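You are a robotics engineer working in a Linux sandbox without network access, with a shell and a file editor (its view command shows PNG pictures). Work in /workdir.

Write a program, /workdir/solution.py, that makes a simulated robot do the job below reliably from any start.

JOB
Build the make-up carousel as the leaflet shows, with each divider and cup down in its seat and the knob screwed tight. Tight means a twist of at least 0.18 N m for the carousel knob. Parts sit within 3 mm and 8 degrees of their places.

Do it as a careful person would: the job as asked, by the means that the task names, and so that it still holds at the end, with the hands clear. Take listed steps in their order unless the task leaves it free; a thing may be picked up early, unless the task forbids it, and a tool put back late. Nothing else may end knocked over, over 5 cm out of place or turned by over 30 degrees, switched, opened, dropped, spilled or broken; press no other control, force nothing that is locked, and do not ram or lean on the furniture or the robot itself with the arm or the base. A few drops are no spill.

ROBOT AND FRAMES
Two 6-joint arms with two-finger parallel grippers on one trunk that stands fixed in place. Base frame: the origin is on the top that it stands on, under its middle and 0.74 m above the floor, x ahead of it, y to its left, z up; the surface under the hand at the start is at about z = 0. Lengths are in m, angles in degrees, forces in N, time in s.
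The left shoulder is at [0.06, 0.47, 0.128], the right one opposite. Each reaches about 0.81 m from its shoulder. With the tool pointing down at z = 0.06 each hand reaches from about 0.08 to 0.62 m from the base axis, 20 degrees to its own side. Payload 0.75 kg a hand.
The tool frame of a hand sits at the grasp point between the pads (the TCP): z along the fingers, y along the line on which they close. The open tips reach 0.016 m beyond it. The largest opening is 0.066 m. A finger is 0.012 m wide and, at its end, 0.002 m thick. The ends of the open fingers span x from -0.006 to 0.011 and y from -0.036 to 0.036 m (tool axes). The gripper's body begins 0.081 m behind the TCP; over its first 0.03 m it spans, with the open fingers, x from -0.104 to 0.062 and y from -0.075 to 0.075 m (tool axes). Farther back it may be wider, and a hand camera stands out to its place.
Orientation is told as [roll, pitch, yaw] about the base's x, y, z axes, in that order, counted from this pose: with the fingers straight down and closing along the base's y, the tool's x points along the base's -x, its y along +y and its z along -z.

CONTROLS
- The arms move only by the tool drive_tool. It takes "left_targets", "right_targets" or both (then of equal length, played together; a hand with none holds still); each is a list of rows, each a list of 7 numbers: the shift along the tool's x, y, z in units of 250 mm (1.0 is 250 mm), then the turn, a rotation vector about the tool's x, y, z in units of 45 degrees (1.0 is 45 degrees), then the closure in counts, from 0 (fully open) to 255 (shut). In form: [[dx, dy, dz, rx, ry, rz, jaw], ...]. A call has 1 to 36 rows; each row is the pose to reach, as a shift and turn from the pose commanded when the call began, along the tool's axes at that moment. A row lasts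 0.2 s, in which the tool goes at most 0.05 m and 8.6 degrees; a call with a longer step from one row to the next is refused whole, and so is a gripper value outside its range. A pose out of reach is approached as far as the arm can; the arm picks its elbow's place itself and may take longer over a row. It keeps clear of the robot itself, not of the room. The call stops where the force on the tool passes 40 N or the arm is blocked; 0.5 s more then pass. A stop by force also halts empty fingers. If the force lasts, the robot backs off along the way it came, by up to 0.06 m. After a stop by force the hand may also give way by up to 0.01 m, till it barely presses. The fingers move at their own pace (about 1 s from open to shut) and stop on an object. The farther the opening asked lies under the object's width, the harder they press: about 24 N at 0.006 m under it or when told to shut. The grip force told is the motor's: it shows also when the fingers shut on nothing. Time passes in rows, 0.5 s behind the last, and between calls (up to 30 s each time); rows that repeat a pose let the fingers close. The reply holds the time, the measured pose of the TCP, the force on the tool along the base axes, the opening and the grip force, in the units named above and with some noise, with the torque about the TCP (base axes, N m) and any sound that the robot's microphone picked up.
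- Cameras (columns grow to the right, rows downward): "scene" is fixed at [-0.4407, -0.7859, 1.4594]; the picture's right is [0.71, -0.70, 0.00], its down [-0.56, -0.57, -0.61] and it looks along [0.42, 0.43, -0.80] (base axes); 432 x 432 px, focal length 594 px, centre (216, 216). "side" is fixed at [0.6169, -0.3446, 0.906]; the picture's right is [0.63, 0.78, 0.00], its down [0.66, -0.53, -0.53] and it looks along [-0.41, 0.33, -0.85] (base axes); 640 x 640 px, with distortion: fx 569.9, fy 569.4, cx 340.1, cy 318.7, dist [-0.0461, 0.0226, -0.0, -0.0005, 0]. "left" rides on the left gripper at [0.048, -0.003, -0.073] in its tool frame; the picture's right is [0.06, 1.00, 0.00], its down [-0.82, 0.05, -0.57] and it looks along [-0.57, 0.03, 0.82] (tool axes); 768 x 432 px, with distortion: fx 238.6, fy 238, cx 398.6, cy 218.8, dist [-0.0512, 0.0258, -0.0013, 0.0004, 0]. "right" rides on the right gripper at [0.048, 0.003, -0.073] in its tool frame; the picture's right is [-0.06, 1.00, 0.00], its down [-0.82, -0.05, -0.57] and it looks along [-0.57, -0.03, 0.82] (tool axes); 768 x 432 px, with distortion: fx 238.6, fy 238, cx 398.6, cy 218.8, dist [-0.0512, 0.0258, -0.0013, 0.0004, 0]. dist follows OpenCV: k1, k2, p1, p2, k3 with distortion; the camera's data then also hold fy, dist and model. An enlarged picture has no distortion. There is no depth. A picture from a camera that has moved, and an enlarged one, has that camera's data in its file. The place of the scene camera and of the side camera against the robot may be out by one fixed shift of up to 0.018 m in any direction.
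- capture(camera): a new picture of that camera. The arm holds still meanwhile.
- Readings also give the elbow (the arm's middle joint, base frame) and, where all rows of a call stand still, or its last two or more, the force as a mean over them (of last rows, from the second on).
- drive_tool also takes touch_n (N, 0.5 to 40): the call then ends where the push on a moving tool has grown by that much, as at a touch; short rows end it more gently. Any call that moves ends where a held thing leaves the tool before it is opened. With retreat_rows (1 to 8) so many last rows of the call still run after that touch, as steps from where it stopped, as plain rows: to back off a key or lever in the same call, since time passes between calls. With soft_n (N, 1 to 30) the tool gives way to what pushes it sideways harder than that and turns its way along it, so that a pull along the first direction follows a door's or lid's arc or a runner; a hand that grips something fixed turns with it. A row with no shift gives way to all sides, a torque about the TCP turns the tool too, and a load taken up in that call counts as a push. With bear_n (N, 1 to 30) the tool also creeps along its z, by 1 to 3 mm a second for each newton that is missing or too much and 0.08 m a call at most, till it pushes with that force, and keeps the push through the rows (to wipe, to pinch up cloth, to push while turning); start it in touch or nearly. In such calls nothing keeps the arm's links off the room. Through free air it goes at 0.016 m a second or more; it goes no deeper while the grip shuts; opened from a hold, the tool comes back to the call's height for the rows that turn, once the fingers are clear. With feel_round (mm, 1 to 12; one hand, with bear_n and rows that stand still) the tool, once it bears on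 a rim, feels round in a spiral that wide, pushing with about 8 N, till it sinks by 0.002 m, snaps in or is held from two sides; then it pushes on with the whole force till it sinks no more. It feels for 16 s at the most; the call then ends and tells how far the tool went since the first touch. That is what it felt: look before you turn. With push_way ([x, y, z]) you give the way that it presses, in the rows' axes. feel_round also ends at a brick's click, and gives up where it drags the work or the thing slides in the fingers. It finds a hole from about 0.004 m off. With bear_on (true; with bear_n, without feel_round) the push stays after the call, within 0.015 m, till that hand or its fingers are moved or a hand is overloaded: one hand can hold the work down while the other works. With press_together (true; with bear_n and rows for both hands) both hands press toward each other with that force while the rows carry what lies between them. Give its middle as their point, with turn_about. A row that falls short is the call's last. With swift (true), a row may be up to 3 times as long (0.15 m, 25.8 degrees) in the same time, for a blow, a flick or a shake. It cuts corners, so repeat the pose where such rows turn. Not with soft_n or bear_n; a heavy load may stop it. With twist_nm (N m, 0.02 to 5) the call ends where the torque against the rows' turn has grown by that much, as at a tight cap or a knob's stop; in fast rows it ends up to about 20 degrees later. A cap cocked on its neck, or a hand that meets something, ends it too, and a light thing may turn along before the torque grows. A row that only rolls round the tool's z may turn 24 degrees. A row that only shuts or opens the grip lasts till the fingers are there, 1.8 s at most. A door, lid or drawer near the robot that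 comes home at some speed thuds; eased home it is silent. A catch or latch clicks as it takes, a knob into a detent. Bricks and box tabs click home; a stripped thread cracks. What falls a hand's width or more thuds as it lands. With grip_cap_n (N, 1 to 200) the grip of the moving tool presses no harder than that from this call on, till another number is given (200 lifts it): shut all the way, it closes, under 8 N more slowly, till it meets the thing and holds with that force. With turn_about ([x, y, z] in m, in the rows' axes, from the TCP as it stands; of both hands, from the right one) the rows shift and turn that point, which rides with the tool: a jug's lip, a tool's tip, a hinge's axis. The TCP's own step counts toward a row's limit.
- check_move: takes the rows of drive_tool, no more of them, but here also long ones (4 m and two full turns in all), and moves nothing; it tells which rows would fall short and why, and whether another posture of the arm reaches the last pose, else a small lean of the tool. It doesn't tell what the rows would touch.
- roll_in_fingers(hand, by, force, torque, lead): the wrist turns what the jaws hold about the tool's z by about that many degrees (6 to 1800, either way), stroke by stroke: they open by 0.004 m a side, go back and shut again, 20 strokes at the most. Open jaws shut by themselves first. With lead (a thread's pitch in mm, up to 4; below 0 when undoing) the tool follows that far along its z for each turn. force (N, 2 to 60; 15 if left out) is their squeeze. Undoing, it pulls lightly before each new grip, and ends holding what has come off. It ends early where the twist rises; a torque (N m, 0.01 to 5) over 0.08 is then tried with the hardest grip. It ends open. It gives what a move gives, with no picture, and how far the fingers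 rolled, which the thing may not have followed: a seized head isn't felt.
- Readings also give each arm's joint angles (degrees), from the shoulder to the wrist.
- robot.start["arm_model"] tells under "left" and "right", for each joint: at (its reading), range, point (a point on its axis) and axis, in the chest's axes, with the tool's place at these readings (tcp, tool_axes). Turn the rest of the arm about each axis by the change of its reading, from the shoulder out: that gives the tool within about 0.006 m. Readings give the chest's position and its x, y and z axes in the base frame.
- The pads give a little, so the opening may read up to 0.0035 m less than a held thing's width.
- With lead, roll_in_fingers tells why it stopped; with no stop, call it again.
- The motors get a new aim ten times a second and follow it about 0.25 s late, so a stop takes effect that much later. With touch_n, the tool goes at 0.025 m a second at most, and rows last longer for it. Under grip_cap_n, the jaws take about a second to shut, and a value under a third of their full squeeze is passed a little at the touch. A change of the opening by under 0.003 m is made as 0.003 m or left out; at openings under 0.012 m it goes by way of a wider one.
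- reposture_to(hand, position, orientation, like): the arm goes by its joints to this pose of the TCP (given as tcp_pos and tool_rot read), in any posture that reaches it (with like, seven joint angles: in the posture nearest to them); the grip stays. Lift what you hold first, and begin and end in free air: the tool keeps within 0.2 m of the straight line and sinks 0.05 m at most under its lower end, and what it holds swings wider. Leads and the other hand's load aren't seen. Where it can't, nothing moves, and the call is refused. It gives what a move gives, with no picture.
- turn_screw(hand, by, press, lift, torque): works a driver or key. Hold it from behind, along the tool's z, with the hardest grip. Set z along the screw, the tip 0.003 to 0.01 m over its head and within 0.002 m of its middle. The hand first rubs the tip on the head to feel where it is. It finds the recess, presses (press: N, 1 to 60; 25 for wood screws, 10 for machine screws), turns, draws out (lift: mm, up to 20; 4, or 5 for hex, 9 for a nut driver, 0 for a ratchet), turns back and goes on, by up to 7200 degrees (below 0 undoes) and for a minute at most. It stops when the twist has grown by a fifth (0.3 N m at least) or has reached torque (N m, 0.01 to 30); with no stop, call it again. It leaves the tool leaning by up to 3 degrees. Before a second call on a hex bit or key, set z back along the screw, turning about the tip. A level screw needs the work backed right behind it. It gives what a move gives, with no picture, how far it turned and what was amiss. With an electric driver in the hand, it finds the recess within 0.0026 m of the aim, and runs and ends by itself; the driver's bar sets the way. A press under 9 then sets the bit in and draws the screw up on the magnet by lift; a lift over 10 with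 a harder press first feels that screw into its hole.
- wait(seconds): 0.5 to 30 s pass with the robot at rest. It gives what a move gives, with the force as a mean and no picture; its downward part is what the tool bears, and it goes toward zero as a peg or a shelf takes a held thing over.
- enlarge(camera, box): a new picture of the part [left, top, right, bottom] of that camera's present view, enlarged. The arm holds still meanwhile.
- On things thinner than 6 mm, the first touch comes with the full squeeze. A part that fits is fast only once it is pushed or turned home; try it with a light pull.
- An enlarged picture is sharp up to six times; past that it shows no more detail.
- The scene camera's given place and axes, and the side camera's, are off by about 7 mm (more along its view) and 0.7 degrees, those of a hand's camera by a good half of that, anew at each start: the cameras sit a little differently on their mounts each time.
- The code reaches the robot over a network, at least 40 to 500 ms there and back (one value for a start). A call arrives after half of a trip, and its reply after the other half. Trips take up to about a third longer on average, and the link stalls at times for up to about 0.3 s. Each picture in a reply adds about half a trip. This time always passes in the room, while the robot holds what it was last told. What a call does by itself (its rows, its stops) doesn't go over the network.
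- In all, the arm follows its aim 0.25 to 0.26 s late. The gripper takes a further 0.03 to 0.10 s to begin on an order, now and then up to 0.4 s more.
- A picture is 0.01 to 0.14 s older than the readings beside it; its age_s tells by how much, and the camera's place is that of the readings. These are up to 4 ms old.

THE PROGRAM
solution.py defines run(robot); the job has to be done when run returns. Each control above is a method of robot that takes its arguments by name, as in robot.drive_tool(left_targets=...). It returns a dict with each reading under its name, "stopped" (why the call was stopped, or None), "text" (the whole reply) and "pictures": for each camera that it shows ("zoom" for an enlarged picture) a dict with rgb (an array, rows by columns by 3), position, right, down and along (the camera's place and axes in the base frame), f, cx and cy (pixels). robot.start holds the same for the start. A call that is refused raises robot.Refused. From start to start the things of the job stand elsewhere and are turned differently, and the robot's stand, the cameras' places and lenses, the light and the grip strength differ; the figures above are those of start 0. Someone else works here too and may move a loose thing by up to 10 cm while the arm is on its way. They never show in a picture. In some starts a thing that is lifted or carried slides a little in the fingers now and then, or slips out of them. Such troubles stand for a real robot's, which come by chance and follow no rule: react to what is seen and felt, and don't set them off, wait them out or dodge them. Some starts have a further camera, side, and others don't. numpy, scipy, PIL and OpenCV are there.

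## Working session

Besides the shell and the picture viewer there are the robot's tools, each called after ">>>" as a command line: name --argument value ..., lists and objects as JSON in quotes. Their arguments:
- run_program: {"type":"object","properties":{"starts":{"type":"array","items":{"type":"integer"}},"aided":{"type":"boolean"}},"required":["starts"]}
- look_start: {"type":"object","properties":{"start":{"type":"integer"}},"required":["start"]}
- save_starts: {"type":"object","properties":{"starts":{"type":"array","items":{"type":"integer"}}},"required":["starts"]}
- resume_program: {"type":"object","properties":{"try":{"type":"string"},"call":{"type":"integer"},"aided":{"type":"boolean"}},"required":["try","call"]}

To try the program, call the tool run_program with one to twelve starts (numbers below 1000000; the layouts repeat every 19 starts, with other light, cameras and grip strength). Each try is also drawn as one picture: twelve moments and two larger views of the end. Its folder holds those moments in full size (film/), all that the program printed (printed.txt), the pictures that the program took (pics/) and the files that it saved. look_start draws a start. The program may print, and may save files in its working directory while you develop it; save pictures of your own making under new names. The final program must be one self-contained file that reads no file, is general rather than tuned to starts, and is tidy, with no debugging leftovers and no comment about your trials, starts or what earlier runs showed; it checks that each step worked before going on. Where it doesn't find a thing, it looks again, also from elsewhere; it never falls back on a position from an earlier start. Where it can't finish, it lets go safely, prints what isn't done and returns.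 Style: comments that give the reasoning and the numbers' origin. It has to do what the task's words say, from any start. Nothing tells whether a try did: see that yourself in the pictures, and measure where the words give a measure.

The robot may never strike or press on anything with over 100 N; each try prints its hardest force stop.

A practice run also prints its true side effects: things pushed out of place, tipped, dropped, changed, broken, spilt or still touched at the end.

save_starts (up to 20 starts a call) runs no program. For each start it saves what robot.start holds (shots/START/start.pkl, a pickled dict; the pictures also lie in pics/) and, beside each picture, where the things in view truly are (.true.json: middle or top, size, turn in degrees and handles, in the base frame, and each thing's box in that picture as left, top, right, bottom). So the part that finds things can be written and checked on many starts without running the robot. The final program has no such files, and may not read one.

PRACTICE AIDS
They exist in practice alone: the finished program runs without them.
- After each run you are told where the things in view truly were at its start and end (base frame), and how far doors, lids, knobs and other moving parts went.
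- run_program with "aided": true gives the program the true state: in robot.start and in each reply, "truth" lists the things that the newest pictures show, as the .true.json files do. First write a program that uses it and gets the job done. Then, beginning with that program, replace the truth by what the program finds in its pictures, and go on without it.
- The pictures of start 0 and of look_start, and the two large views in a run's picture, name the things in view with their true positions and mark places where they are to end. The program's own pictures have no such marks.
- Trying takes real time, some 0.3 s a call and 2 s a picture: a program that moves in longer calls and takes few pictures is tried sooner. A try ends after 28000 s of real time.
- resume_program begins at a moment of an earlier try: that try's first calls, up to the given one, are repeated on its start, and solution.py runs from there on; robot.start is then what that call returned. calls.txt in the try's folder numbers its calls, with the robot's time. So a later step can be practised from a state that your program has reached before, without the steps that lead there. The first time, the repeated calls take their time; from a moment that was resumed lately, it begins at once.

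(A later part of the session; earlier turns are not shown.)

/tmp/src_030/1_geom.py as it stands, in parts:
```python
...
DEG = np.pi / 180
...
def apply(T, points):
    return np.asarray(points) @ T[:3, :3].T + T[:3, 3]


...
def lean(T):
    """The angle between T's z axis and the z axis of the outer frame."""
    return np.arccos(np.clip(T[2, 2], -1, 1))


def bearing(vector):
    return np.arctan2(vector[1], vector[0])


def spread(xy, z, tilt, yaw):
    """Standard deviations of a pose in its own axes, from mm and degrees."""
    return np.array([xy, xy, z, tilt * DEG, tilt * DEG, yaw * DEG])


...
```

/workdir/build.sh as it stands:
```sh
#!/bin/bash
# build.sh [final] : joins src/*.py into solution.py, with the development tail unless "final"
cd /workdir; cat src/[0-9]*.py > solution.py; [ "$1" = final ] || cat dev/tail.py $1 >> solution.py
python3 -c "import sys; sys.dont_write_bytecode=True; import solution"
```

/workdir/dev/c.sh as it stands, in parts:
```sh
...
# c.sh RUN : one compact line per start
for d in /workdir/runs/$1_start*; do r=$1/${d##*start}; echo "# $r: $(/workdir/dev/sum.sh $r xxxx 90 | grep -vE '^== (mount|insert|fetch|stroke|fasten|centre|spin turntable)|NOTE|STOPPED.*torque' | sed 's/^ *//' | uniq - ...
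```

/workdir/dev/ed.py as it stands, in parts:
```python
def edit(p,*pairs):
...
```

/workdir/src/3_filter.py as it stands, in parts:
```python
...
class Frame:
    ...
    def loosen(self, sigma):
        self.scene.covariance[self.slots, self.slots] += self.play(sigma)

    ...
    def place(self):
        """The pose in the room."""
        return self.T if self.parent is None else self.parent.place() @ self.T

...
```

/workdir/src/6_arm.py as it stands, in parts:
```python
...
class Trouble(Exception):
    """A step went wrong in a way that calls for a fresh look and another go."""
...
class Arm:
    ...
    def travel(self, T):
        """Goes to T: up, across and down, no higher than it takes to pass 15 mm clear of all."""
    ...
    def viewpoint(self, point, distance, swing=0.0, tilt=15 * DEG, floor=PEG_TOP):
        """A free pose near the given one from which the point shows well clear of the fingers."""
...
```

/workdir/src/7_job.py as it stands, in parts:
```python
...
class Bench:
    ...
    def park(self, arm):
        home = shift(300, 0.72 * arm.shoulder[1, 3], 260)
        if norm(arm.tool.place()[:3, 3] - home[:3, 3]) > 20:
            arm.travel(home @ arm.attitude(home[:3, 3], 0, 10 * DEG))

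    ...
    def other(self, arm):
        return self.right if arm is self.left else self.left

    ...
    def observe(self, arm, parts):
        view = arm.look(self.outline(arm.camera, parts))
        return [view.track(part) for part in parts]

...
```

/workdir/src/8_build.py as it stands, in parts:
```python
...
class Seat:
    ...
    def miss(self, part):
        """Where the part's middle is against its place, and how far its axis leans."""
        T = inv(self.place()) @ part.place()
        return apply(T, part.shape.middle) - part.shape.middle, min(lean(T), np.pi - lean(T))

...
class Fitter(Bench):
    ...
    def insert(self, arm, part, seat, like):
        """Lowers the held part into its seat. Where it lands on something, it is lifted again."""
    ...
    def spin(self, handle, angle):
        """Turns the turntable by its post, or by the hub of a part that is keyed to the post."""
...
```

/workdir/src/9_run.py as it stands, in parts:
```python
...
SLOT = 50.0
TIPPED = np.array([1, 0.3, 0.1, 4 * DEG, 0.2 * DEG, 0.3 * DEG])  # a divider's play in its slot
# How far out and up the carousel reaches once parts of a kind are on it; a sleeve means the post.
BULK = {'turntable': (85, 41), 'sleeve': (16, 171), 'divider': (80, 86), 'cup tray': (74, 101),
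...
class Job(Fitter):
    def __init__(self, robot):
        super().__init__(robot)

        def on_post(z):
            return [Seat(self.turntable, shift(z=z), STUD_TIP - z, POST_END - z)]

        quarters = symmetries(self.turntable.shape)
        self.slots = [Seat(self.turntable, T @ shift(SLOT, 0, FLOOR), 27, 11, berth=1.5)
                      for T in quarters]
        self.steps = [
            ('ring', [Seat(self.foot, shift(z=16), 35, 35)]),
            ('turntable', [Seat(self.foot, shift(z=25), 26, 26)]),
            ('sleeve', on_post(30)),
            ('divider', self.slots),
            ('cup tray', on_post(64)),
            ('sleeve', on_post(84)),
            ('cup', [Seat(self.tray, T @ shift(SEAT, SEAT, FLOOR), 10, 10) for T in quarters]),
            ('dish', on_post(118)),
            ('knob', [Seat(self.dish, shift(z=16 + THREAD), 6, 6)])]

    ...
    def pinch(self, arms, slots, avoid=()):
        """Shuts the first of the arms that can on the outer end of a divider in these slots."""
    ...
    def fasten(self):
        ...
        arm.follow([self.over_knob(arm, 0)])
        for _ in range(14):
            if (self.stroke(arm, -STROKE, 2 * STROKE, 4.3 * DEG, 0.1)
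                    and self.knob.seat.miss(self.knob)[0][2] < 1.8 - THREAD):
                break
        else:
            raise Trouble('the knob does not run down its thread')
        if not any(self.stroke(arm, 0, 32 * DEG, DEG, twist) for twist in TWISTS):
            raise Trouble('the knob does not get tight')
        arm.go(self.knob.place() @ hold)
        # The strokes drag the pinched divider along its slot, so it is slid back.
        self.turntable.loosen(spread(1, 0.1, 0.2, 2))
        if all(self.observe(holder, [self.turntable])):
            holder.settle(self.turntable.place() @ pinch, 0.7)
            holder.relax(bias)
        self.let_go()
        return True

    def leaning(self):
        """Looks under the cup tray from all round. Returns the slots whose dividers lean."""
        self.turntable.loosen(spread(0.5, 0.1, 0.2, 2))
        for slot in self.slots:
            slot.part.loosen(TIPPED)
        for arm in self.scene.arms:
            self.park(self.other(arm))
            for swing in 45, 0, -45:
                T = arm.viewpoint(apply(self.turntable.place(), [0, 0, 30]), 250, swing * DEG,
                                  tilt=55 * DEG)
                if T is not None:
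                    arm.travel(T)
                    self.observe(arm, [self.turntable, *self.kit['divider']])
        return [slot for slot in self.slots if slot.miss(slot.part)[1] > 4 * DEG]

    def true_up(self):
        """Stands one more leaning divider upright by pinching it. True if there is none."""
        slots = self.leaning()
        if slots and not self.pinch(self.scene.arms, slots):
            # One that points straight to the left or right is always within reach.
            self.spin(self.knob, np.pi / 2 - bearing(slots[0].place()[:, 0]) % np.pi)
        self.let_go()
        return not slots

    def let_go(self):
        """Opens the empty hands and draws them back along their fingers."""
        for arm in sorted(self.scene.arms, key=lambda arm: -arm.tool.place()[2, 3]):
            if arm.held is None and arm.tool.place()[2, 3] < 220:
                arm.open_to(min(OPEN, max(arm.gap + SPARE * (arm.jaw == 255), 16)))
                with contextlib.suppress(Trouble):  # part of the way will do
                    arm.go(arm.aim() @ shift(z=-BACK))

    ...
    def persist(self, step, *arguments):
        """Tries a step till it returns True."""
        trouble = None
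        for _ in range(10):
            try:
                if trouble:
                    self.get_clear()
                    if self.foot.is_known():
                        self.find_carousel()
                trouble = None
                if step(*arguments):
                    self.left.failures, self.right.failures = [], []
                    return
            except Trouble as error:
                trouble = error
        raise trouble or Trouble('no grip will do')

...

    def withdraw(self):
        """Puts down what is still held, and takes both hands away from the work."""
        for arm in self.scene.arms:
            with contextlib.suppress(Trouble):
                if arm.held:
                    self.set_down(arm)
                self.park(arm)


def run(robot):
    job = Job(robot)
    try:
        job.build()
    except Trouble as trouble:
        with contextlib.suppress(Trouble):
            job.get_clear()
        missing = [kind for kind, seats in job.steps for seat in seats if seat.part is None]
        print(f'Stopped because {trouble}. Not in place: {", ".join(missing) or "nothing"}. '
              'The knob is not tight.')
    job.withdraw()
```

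View /workdir/pics/o.png

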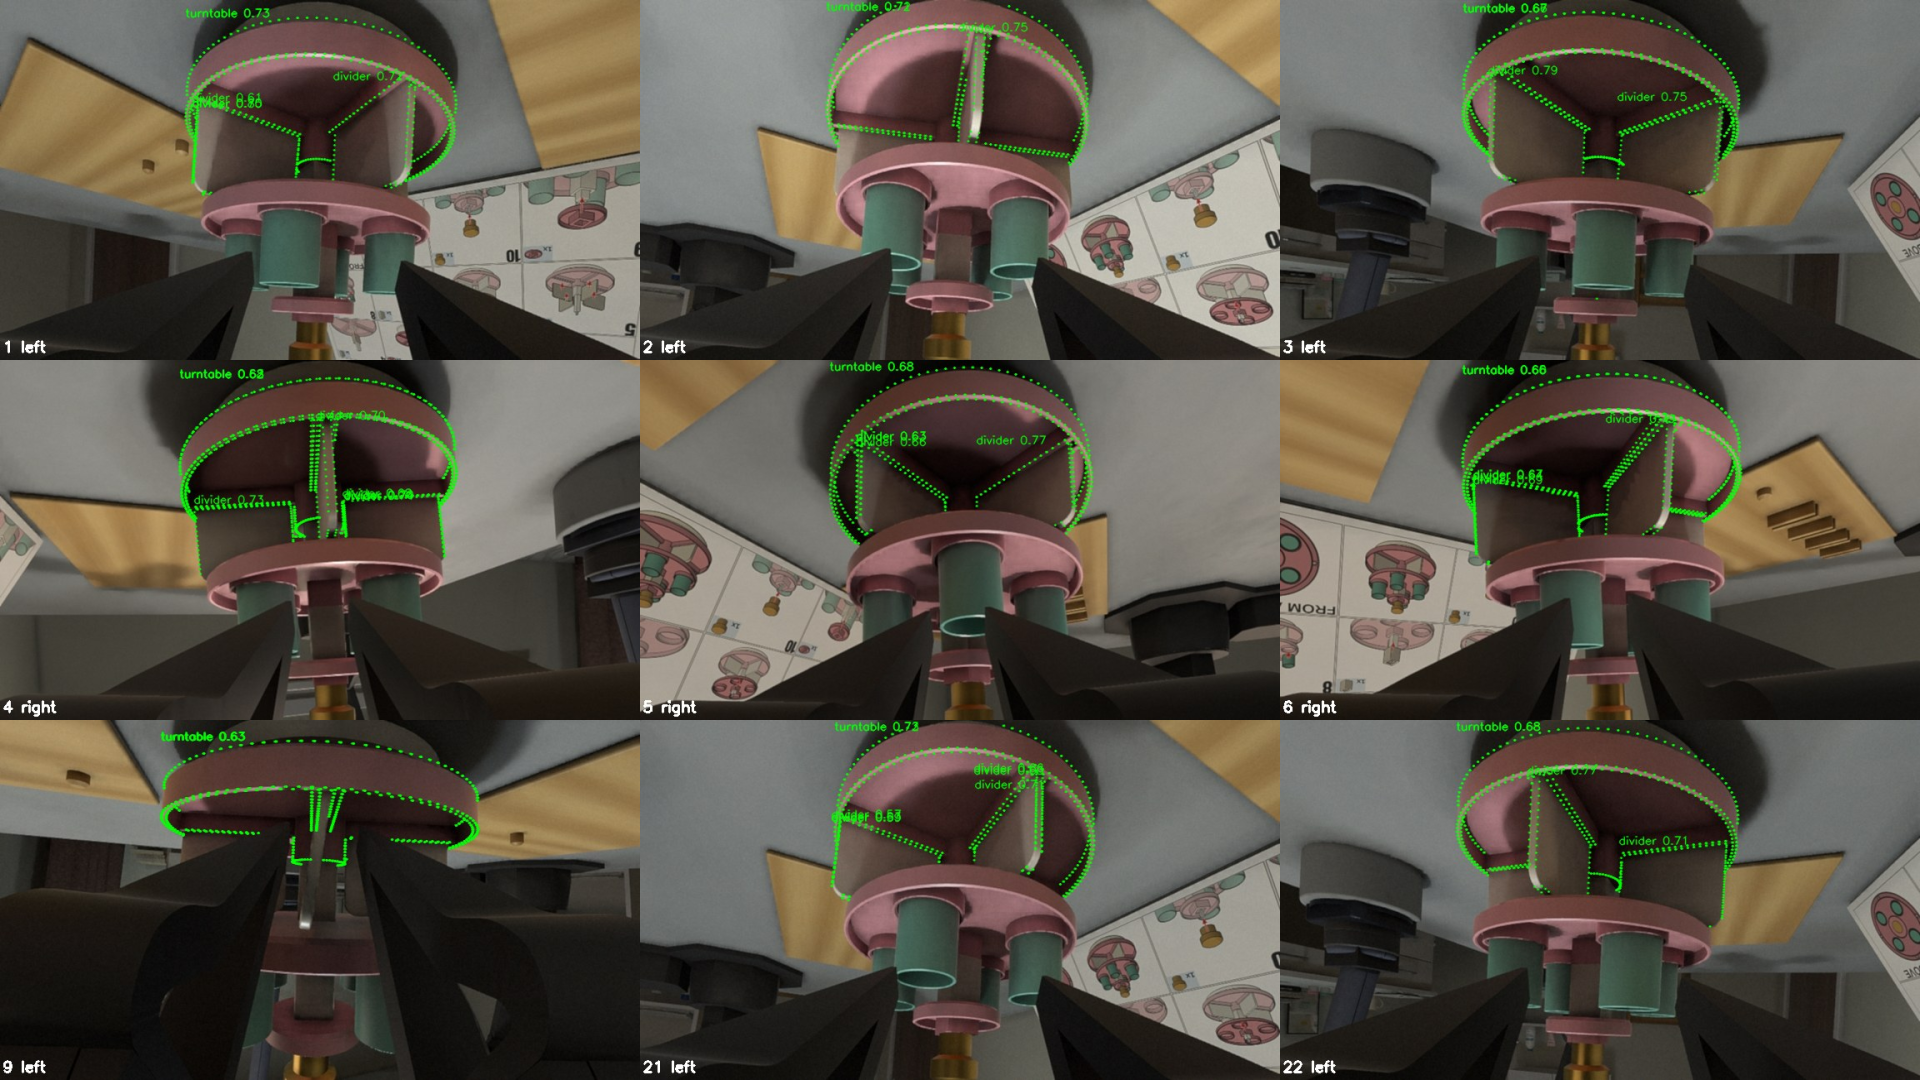

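```bash
cd /workdir && cat > /tmp/e.py <<'E'
import sys; sys.path.insert(0,'/workdir/dev'); from ed import edit
edit('src/9_run.py',
(("    def leaning(self):","    def let_go"),'''    def leaning(self):
        """Looks under the cup tray from all round. Returns the slots whose dividers lean."""
        self.turntable.loosen(spread(0.5, 0.1, 0.2, 2))
        for slot in self.slots:
            slot.part.loosen(SLOT_PLAY)
        for arm in self.scene.arms:
            self.park(self.other(arm))
            for swing in np.array([45, 0, -45]) * DEG:
                T = arm.viewpoint(apply(self.turntable.place(), [0, 0, 30]), 250, swing, 55 * DEG)
                if T is not None:
                    arm.travel(T)
                    self.observe(arm, [self.turntable, *self.kit['divider']])
        return [slot for slot in self.slots if slot.miss(slot.part)[1] > TIPPING]

    def true_up(self):
        """Stands one more leaning divider upright, by a pinch. True if there is none.

        A jolt can tip one against its rails, by 6 degrees and 2.5 mm. With its 2 mm of play along
        the slot, that may take it over the job's 3 mm.
        """
        slots = self.leaning()
        if not slots:
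            return True
        if self.pinch(self.scene.arms, slots):
            self.let_go()
        else:  # pointing straight to the left or right, it is always within reach
            self.spin(self.knob, np.pi / 2 - bearing(slots[0].place()[:, 0]) % np.pi)
        return False

'''),
(("TIPPED = ","# How far out and up"),'''SLOT_PLAY = np.array([1, 0.3, 0.1, 4 * DEG, 0.2 * DEG, 0.3 * DEG])  # it slides, and it tips
TIPPING = 3.5 * DEG  # a plate 4 mm thick and 58 mm high rights itself up to about this lean
'''),
('''        self.steps = [
''','''        self.tight = False
        self.steps = [
'''),
('''            raise Trouble('the knob does not get tight')
''','''            raise Trouble('the knob does not get tight')
        self.tight = True
'''),
("Trouble('no grip will do')","Trouble('ten goes at one step were not enough')"),
('''    def withdraw(self):''','''    def undone(self):
        return ([f'seat a {kind}' for kind, seats in self.steps for seat in seats if not seat.part]
                + ['tighten the knob'] * (not self.tight) + ['see that the dividers are upright'])

    def withdraw(self):'''),
(("        missing = [kind","    job.withdraw()"),'''        print(f'Stopped because {trouble}. Still to do: {", ".join(job.undone())}.')
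'''))
E
python3 /tmp/e.py; ./build.sh; awk 'length>100' src/*.py; cat src/0_doc.py; sed -n 1,50p src/9_run.py; sed -n '/def fasten/,$p' src/9_run.py
```

```text
"""Builds the make-up carousel in the leaflet's order, and screws its knob tight.

The arms' readings are millimetres and degrees off, which is more than the parts' fits allow. So
all is done by the hand cameras: the edges of each part's shape are matched with enlarged pictures,
and one Kalman filter learns from these matches both where the parts are and how the arms err.
A part is measured against its seat before it goes in, and again once it has been let go. A step
that goes wrong raises Trouble; the hands then draw back, look again and try another grip.
"""


# ---------------------------------------------------------------------------
# The leaflet's steps
# ---------------------------------------------------------------------------

PITCH = 1.0           # the knob sinks by this much in a turn
THREAD = 6.0          # and by this much from where it first rests on the stud
STROKE = 150 * DEG    # the wrist rolls this far either way
# N m. Undoing takes about a fifth less than tightening, and that too is to be well over the job's
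# 0.18. The pads slip from about 0.35 on; should they do so sooner, a lower twist still tells.
TWISTS = (0.28, 0.28, 0.24, 0.2)
# The leaflet shows a divider midway between hub and rim, 49.5 mm out. Its edges read 0.5 mm more.
SLOT = 50.0
SLOT_PLAY = np.array([1, 0.3, 0.1, 4 * DEG, 0.2 * DEG, 0.3 * DEG])  # it slides, and it tips
TIPPING = 3.5 * DEG  # a plate 4 mm thick and 58 mm high rights itself up to about this lean
# How far out and up the carousel reaches once parts of a kind are on it; a sleeve means the post.
BULK = {'turntable': (85, 41), 'sleeve': (16, 171), 'divider': (80, 86), 'cup tray': (74, 101),
        'cup': (66, 138)}


class Job(Fitter):
    def __init__(self, robot):
        super().__init__(robot)

        def on_post(z):
            return [Seat(self.turntable, shift(z=z), STUD_TIP - z, POST_END - z)]

        quarters = symmetries(self.turntable.shape)
        self.slots = [Seat(self.turntable, T @ shift(SLOT, 0, FLOOR), 27, 11, berth=1.5)
                      for T in quarters]
        self.tight = False
        self.steps = [
            ('ring', [Seat(self.foot, shift(z=16), 35, 35)]),
            ('turntable', [Seat(self.foot, shift(z=25), 26, 26)]),
            ('sleeve', on_post(30)),
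            ('divider', self.slots),
            ('cup tray', on_post(64)),
            ('sleeve', on_post(84)),
            ('cup', [Seat(self.tray, T @ shift(SEAT, SEAT, FLOOR), 10, 10) for T in quarters]),
            ('dish', on_post(118)),
            ('knob', [Seat(self.dish, shift(z=16 + THREAD), 6, 6)])]

    def hemmed_in(self):
        """The parts that the growing carousel would leave no good grip on when their turn comes."""
        centre, bulk, found = self.foot.middle() * [1, 1, 0], np.zeros((0, 3)), []

        def best_ease(part, more):
            return max(self.best_pick(arm, part, grip_pose(part.kind, tilt * DEG),
                                      np.vstack([arm.obstacles(other_hand=False), more]))[0]
    def fasten(self):
        """Runs the knob down in long strokes, then tightens it in slow ones, which stop exactly.

        Meanwhile the other hand holds a divider, or the turntable would turn with the knob.
        """
        holder = self.steady()
        pinch, bias = inv(self.turntable.place()) @ holder.tool.place(), holder.bias
        arm = self.other(holder)
        points = arm.obstacles(other_hand=False)
        picks = [self.best_pick(arm, self.knob, grip_pose('knob', tilt * DEG), points)
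                 for tilt in (5, 20)]
        hold = max(picks, key=lambda pick: pick[0])[1]
        self.approach(arm, self.knob, hold, [self.dish])
        arm.follow([self.over_knob(arm, 0)])
        for _ in range(14):
            if (self.stroke(arm, -STROKE, 2 * STROKE, 4.3 * DEG, 0.1)
                    and self.knob.seat.miss(self.knob)[0][2] < 1.8 - THREAD):
                break
        else:
            raise Trouble('the knob does not run down its thread')
        if not any(self.stroke(arm, 0, 32 * DEG, DEG, twist) for twist in TWISTS):
            raise Trouble('the knob does not get tight')
        self.tight = True
        arm.go(self.knob.place() @ hold)
        # The strokes drag the pinched divider along its slot, so it is slid back.
        self.turntable.loosen(spread(1, 0.1, 0.2, 2))
        if all(self.observe(holder, [self.turntable])):
            holder.settle(self.turntable.place() @ pinch, 0.7)
            holder.relax(bias)
        self.let_go()
        return True

    def leaning(self):
        """Looks under the cup tray from all round. Returns the slots whose dividers lean."""
        self.turntable.loosen(spread(0.5, 0.1, 0.2, 2))
        for slot in self.slots:
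            slot.part.loosen(SLOT_PLAY)
        for arm in self.scene.arms:
            self.park(self.other(arm))
            for swing in np.array([45, 0, -45]) * DEG:
                T = arm.viewpoint(apply(self.turntable.place(), [0, 0, 30]), 250, swing, 55 * DEG)
                if T is not None:
                    arm.travel(T)
                    self.observe(arm, [self.turntable, *self.kit['divider']])
        return [slot for slot in self.slots if slot.miss(slot.part)[1] > TIPPING]

    def true_up(self):
        """Stands one more leaning divider upright, by a pinch. True if there is none.

        A jolt can tip one against its rails, by 6 degrees and 2.5 mm. With its 2 mm of play along
        the slot, that may take it over the job's 3 mm.
        """
        slots = self.leaning()
        if not slots:
            return True
        if self.pinch(self.scene.arms, slots):
            self.let_go()
        else:  # pointing straight to the left or right, it is always within reach
            self.spin(self.knob, np.pi / 2 - bearing(slots[0].place()[:, 0]) % np.pi)
        return False

    def let_go(self):
        """Opens the empty hands and draws them back along their fingers."""
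        for arm in sorted(self.scene.arms, key=lambda arm: -arm.tool.place()[2, 3]):
            if arm.held is None and arm.tool.place()[2, 3] < 220:
                arm.open_to(min(OPEN, max(arm.gap + SPARE * (arm.jaw == 255), 16)))
                with contextlib.suppress(Trouble):  # part of the way will do
                    arm.go(arm.aim() @ shift(z=-BACK))

    def get_clear(self):
        """Gets both hands out of the work after trouble, and notes where it arose."""
        for arm in self.scene.arms:
            arm.failures.append(arm.aim())
            if arm.held and not arm.grips(arm.held):
                arm.held.lose()
                arm.held = None
        self.let_go()
        for arm in self.scene.arms:
            if arm.held:
                self.park(self.other(arm))
                rise = POST_TOP + 15 - arm.held.place()[2, 3]
                arm.go(arm.pose_at(arm.raised(arm.wanted, arm.aim()[2, 3] + rise)))

    def persist(self, step, *arguments):
        """Tries a step till it returns True."""
        trouble = None
        for _ in range(10):
            try:
                if trouble:
                    self.get_clear()
                    if self.foot.is_known():
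                        self.find_carousel()
                trouble = None
                if step(*arguments):
                    self.left.failures, self.right.failures = [], []
                    return
            except Trouble as error:
                trouble = error
        raise trouble or Trouble('ten goes at one step were not enough')

    def fill(self, kind, seats):
        free = [seat for seat in seats if seat.part is None]
        held = self.left.held or self.right.held
        # Till the turntable is on, the foot may yet be moved to where it hems other parts in.
        if (held.kind != kind if held else self.turntable.seat is None) and not self.make_room():
            return False
        if not held:
            if kind == 'divider':
                self.present(free)
            elif kind == 'knob':
                self.turn_aslant()
        self.mount(kind, free)
        return any(seat.part for seat in free)

    def build(self):
        for arm in self.scene.arms:
            self.persist(self.calibrate, arm)
        self.persist(self.make_room)
        for kind, seats in self.steps:
            for _ in seats:
                self.persist(self.fill, kind, seats)
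        self.persist(self.fasten)
        self.persist(self.true_up)

    def undone(self):
        return ([f'seat a {kind}' for kind, seats in self.steps for seat in seats if not seat.part]
                + ['tighten the knob'] * (not self.tight) + ['see that the dividers are upright'])

    def withdraw(self):
        """Puts down what is still held, and takes both hands away from the work."""
        for arm in self.scene.arms:
            with contextlib.suppress(Trouble):
                if arm.held:
                    self.set_down(arm)
                self.park(arm)


def run(robot):
    job = Job(robot)
    try:
        job.build()
    except Trouble as trouble:
        with contextlib.suppress(Trouble):
            job.get_clear()
        print(f'Stopped because {trouble}. Still to do: {", ".join(job.undone())}.')
    job.withdraw()
```

```bash
cd /workdir && cat > /tmp/e.py <<'E'
import sys; sys.path.insert(0,'/workdir/dev'); from ed import edit
edit('src/9_run.py',
("pinch, bias = inv","pinched, bias = inv"),("@ pinch, 0.7","@ pinched, 0.7"),
('''            slot.part.loosen(SLOT_PLAY)
''','''            slot.part.loosen(SLOT_PLAY)
        seen = []
'''),
('''                    self.observe(arm, [self.turntable, *self.kit['divider']])
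''','''                    seen.append(self.observe(arm, [self.turntable, *self.kit['divider']])[0])
        if not any(seen):
            raise Trouble('the carousel has been moved')
'''))
edit('src/0_doc.py',(("A part is measured against",None),'''A part is measured against its seat before it goes in, and again once it has been let go; the
dividers, which can tip in their slots, once more at the end. A step that goes wrong raises
Trouble; the hands then draw back, look again and try another grip.
"""
'''))
E
python3 /tmp/e.py; ./build.sh; awk 'length>100' src/*.py; head -14 solution.py
```

```text
"""Builds the make-up carousel in the leaflet's order, and screws its knob tight.

The arms' readings are millimetres and degrees off, which is more than the parts' fits allow. So
all is done by the hand cameras: the edges of each part's shape are matched with enlarged pictures,
and one Kalman filter learns from these matches both where the parts are and how the arms err.
A part is measured against its seat before it goes in, and again once it has been let go; the
dividers, which can tip in their slots, once more at the end. A step that goes wrong raises
Trouble; the hands then draw back, look again and try another grip.
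"""
import contextlib
import functools
import itertools

import cv2
```

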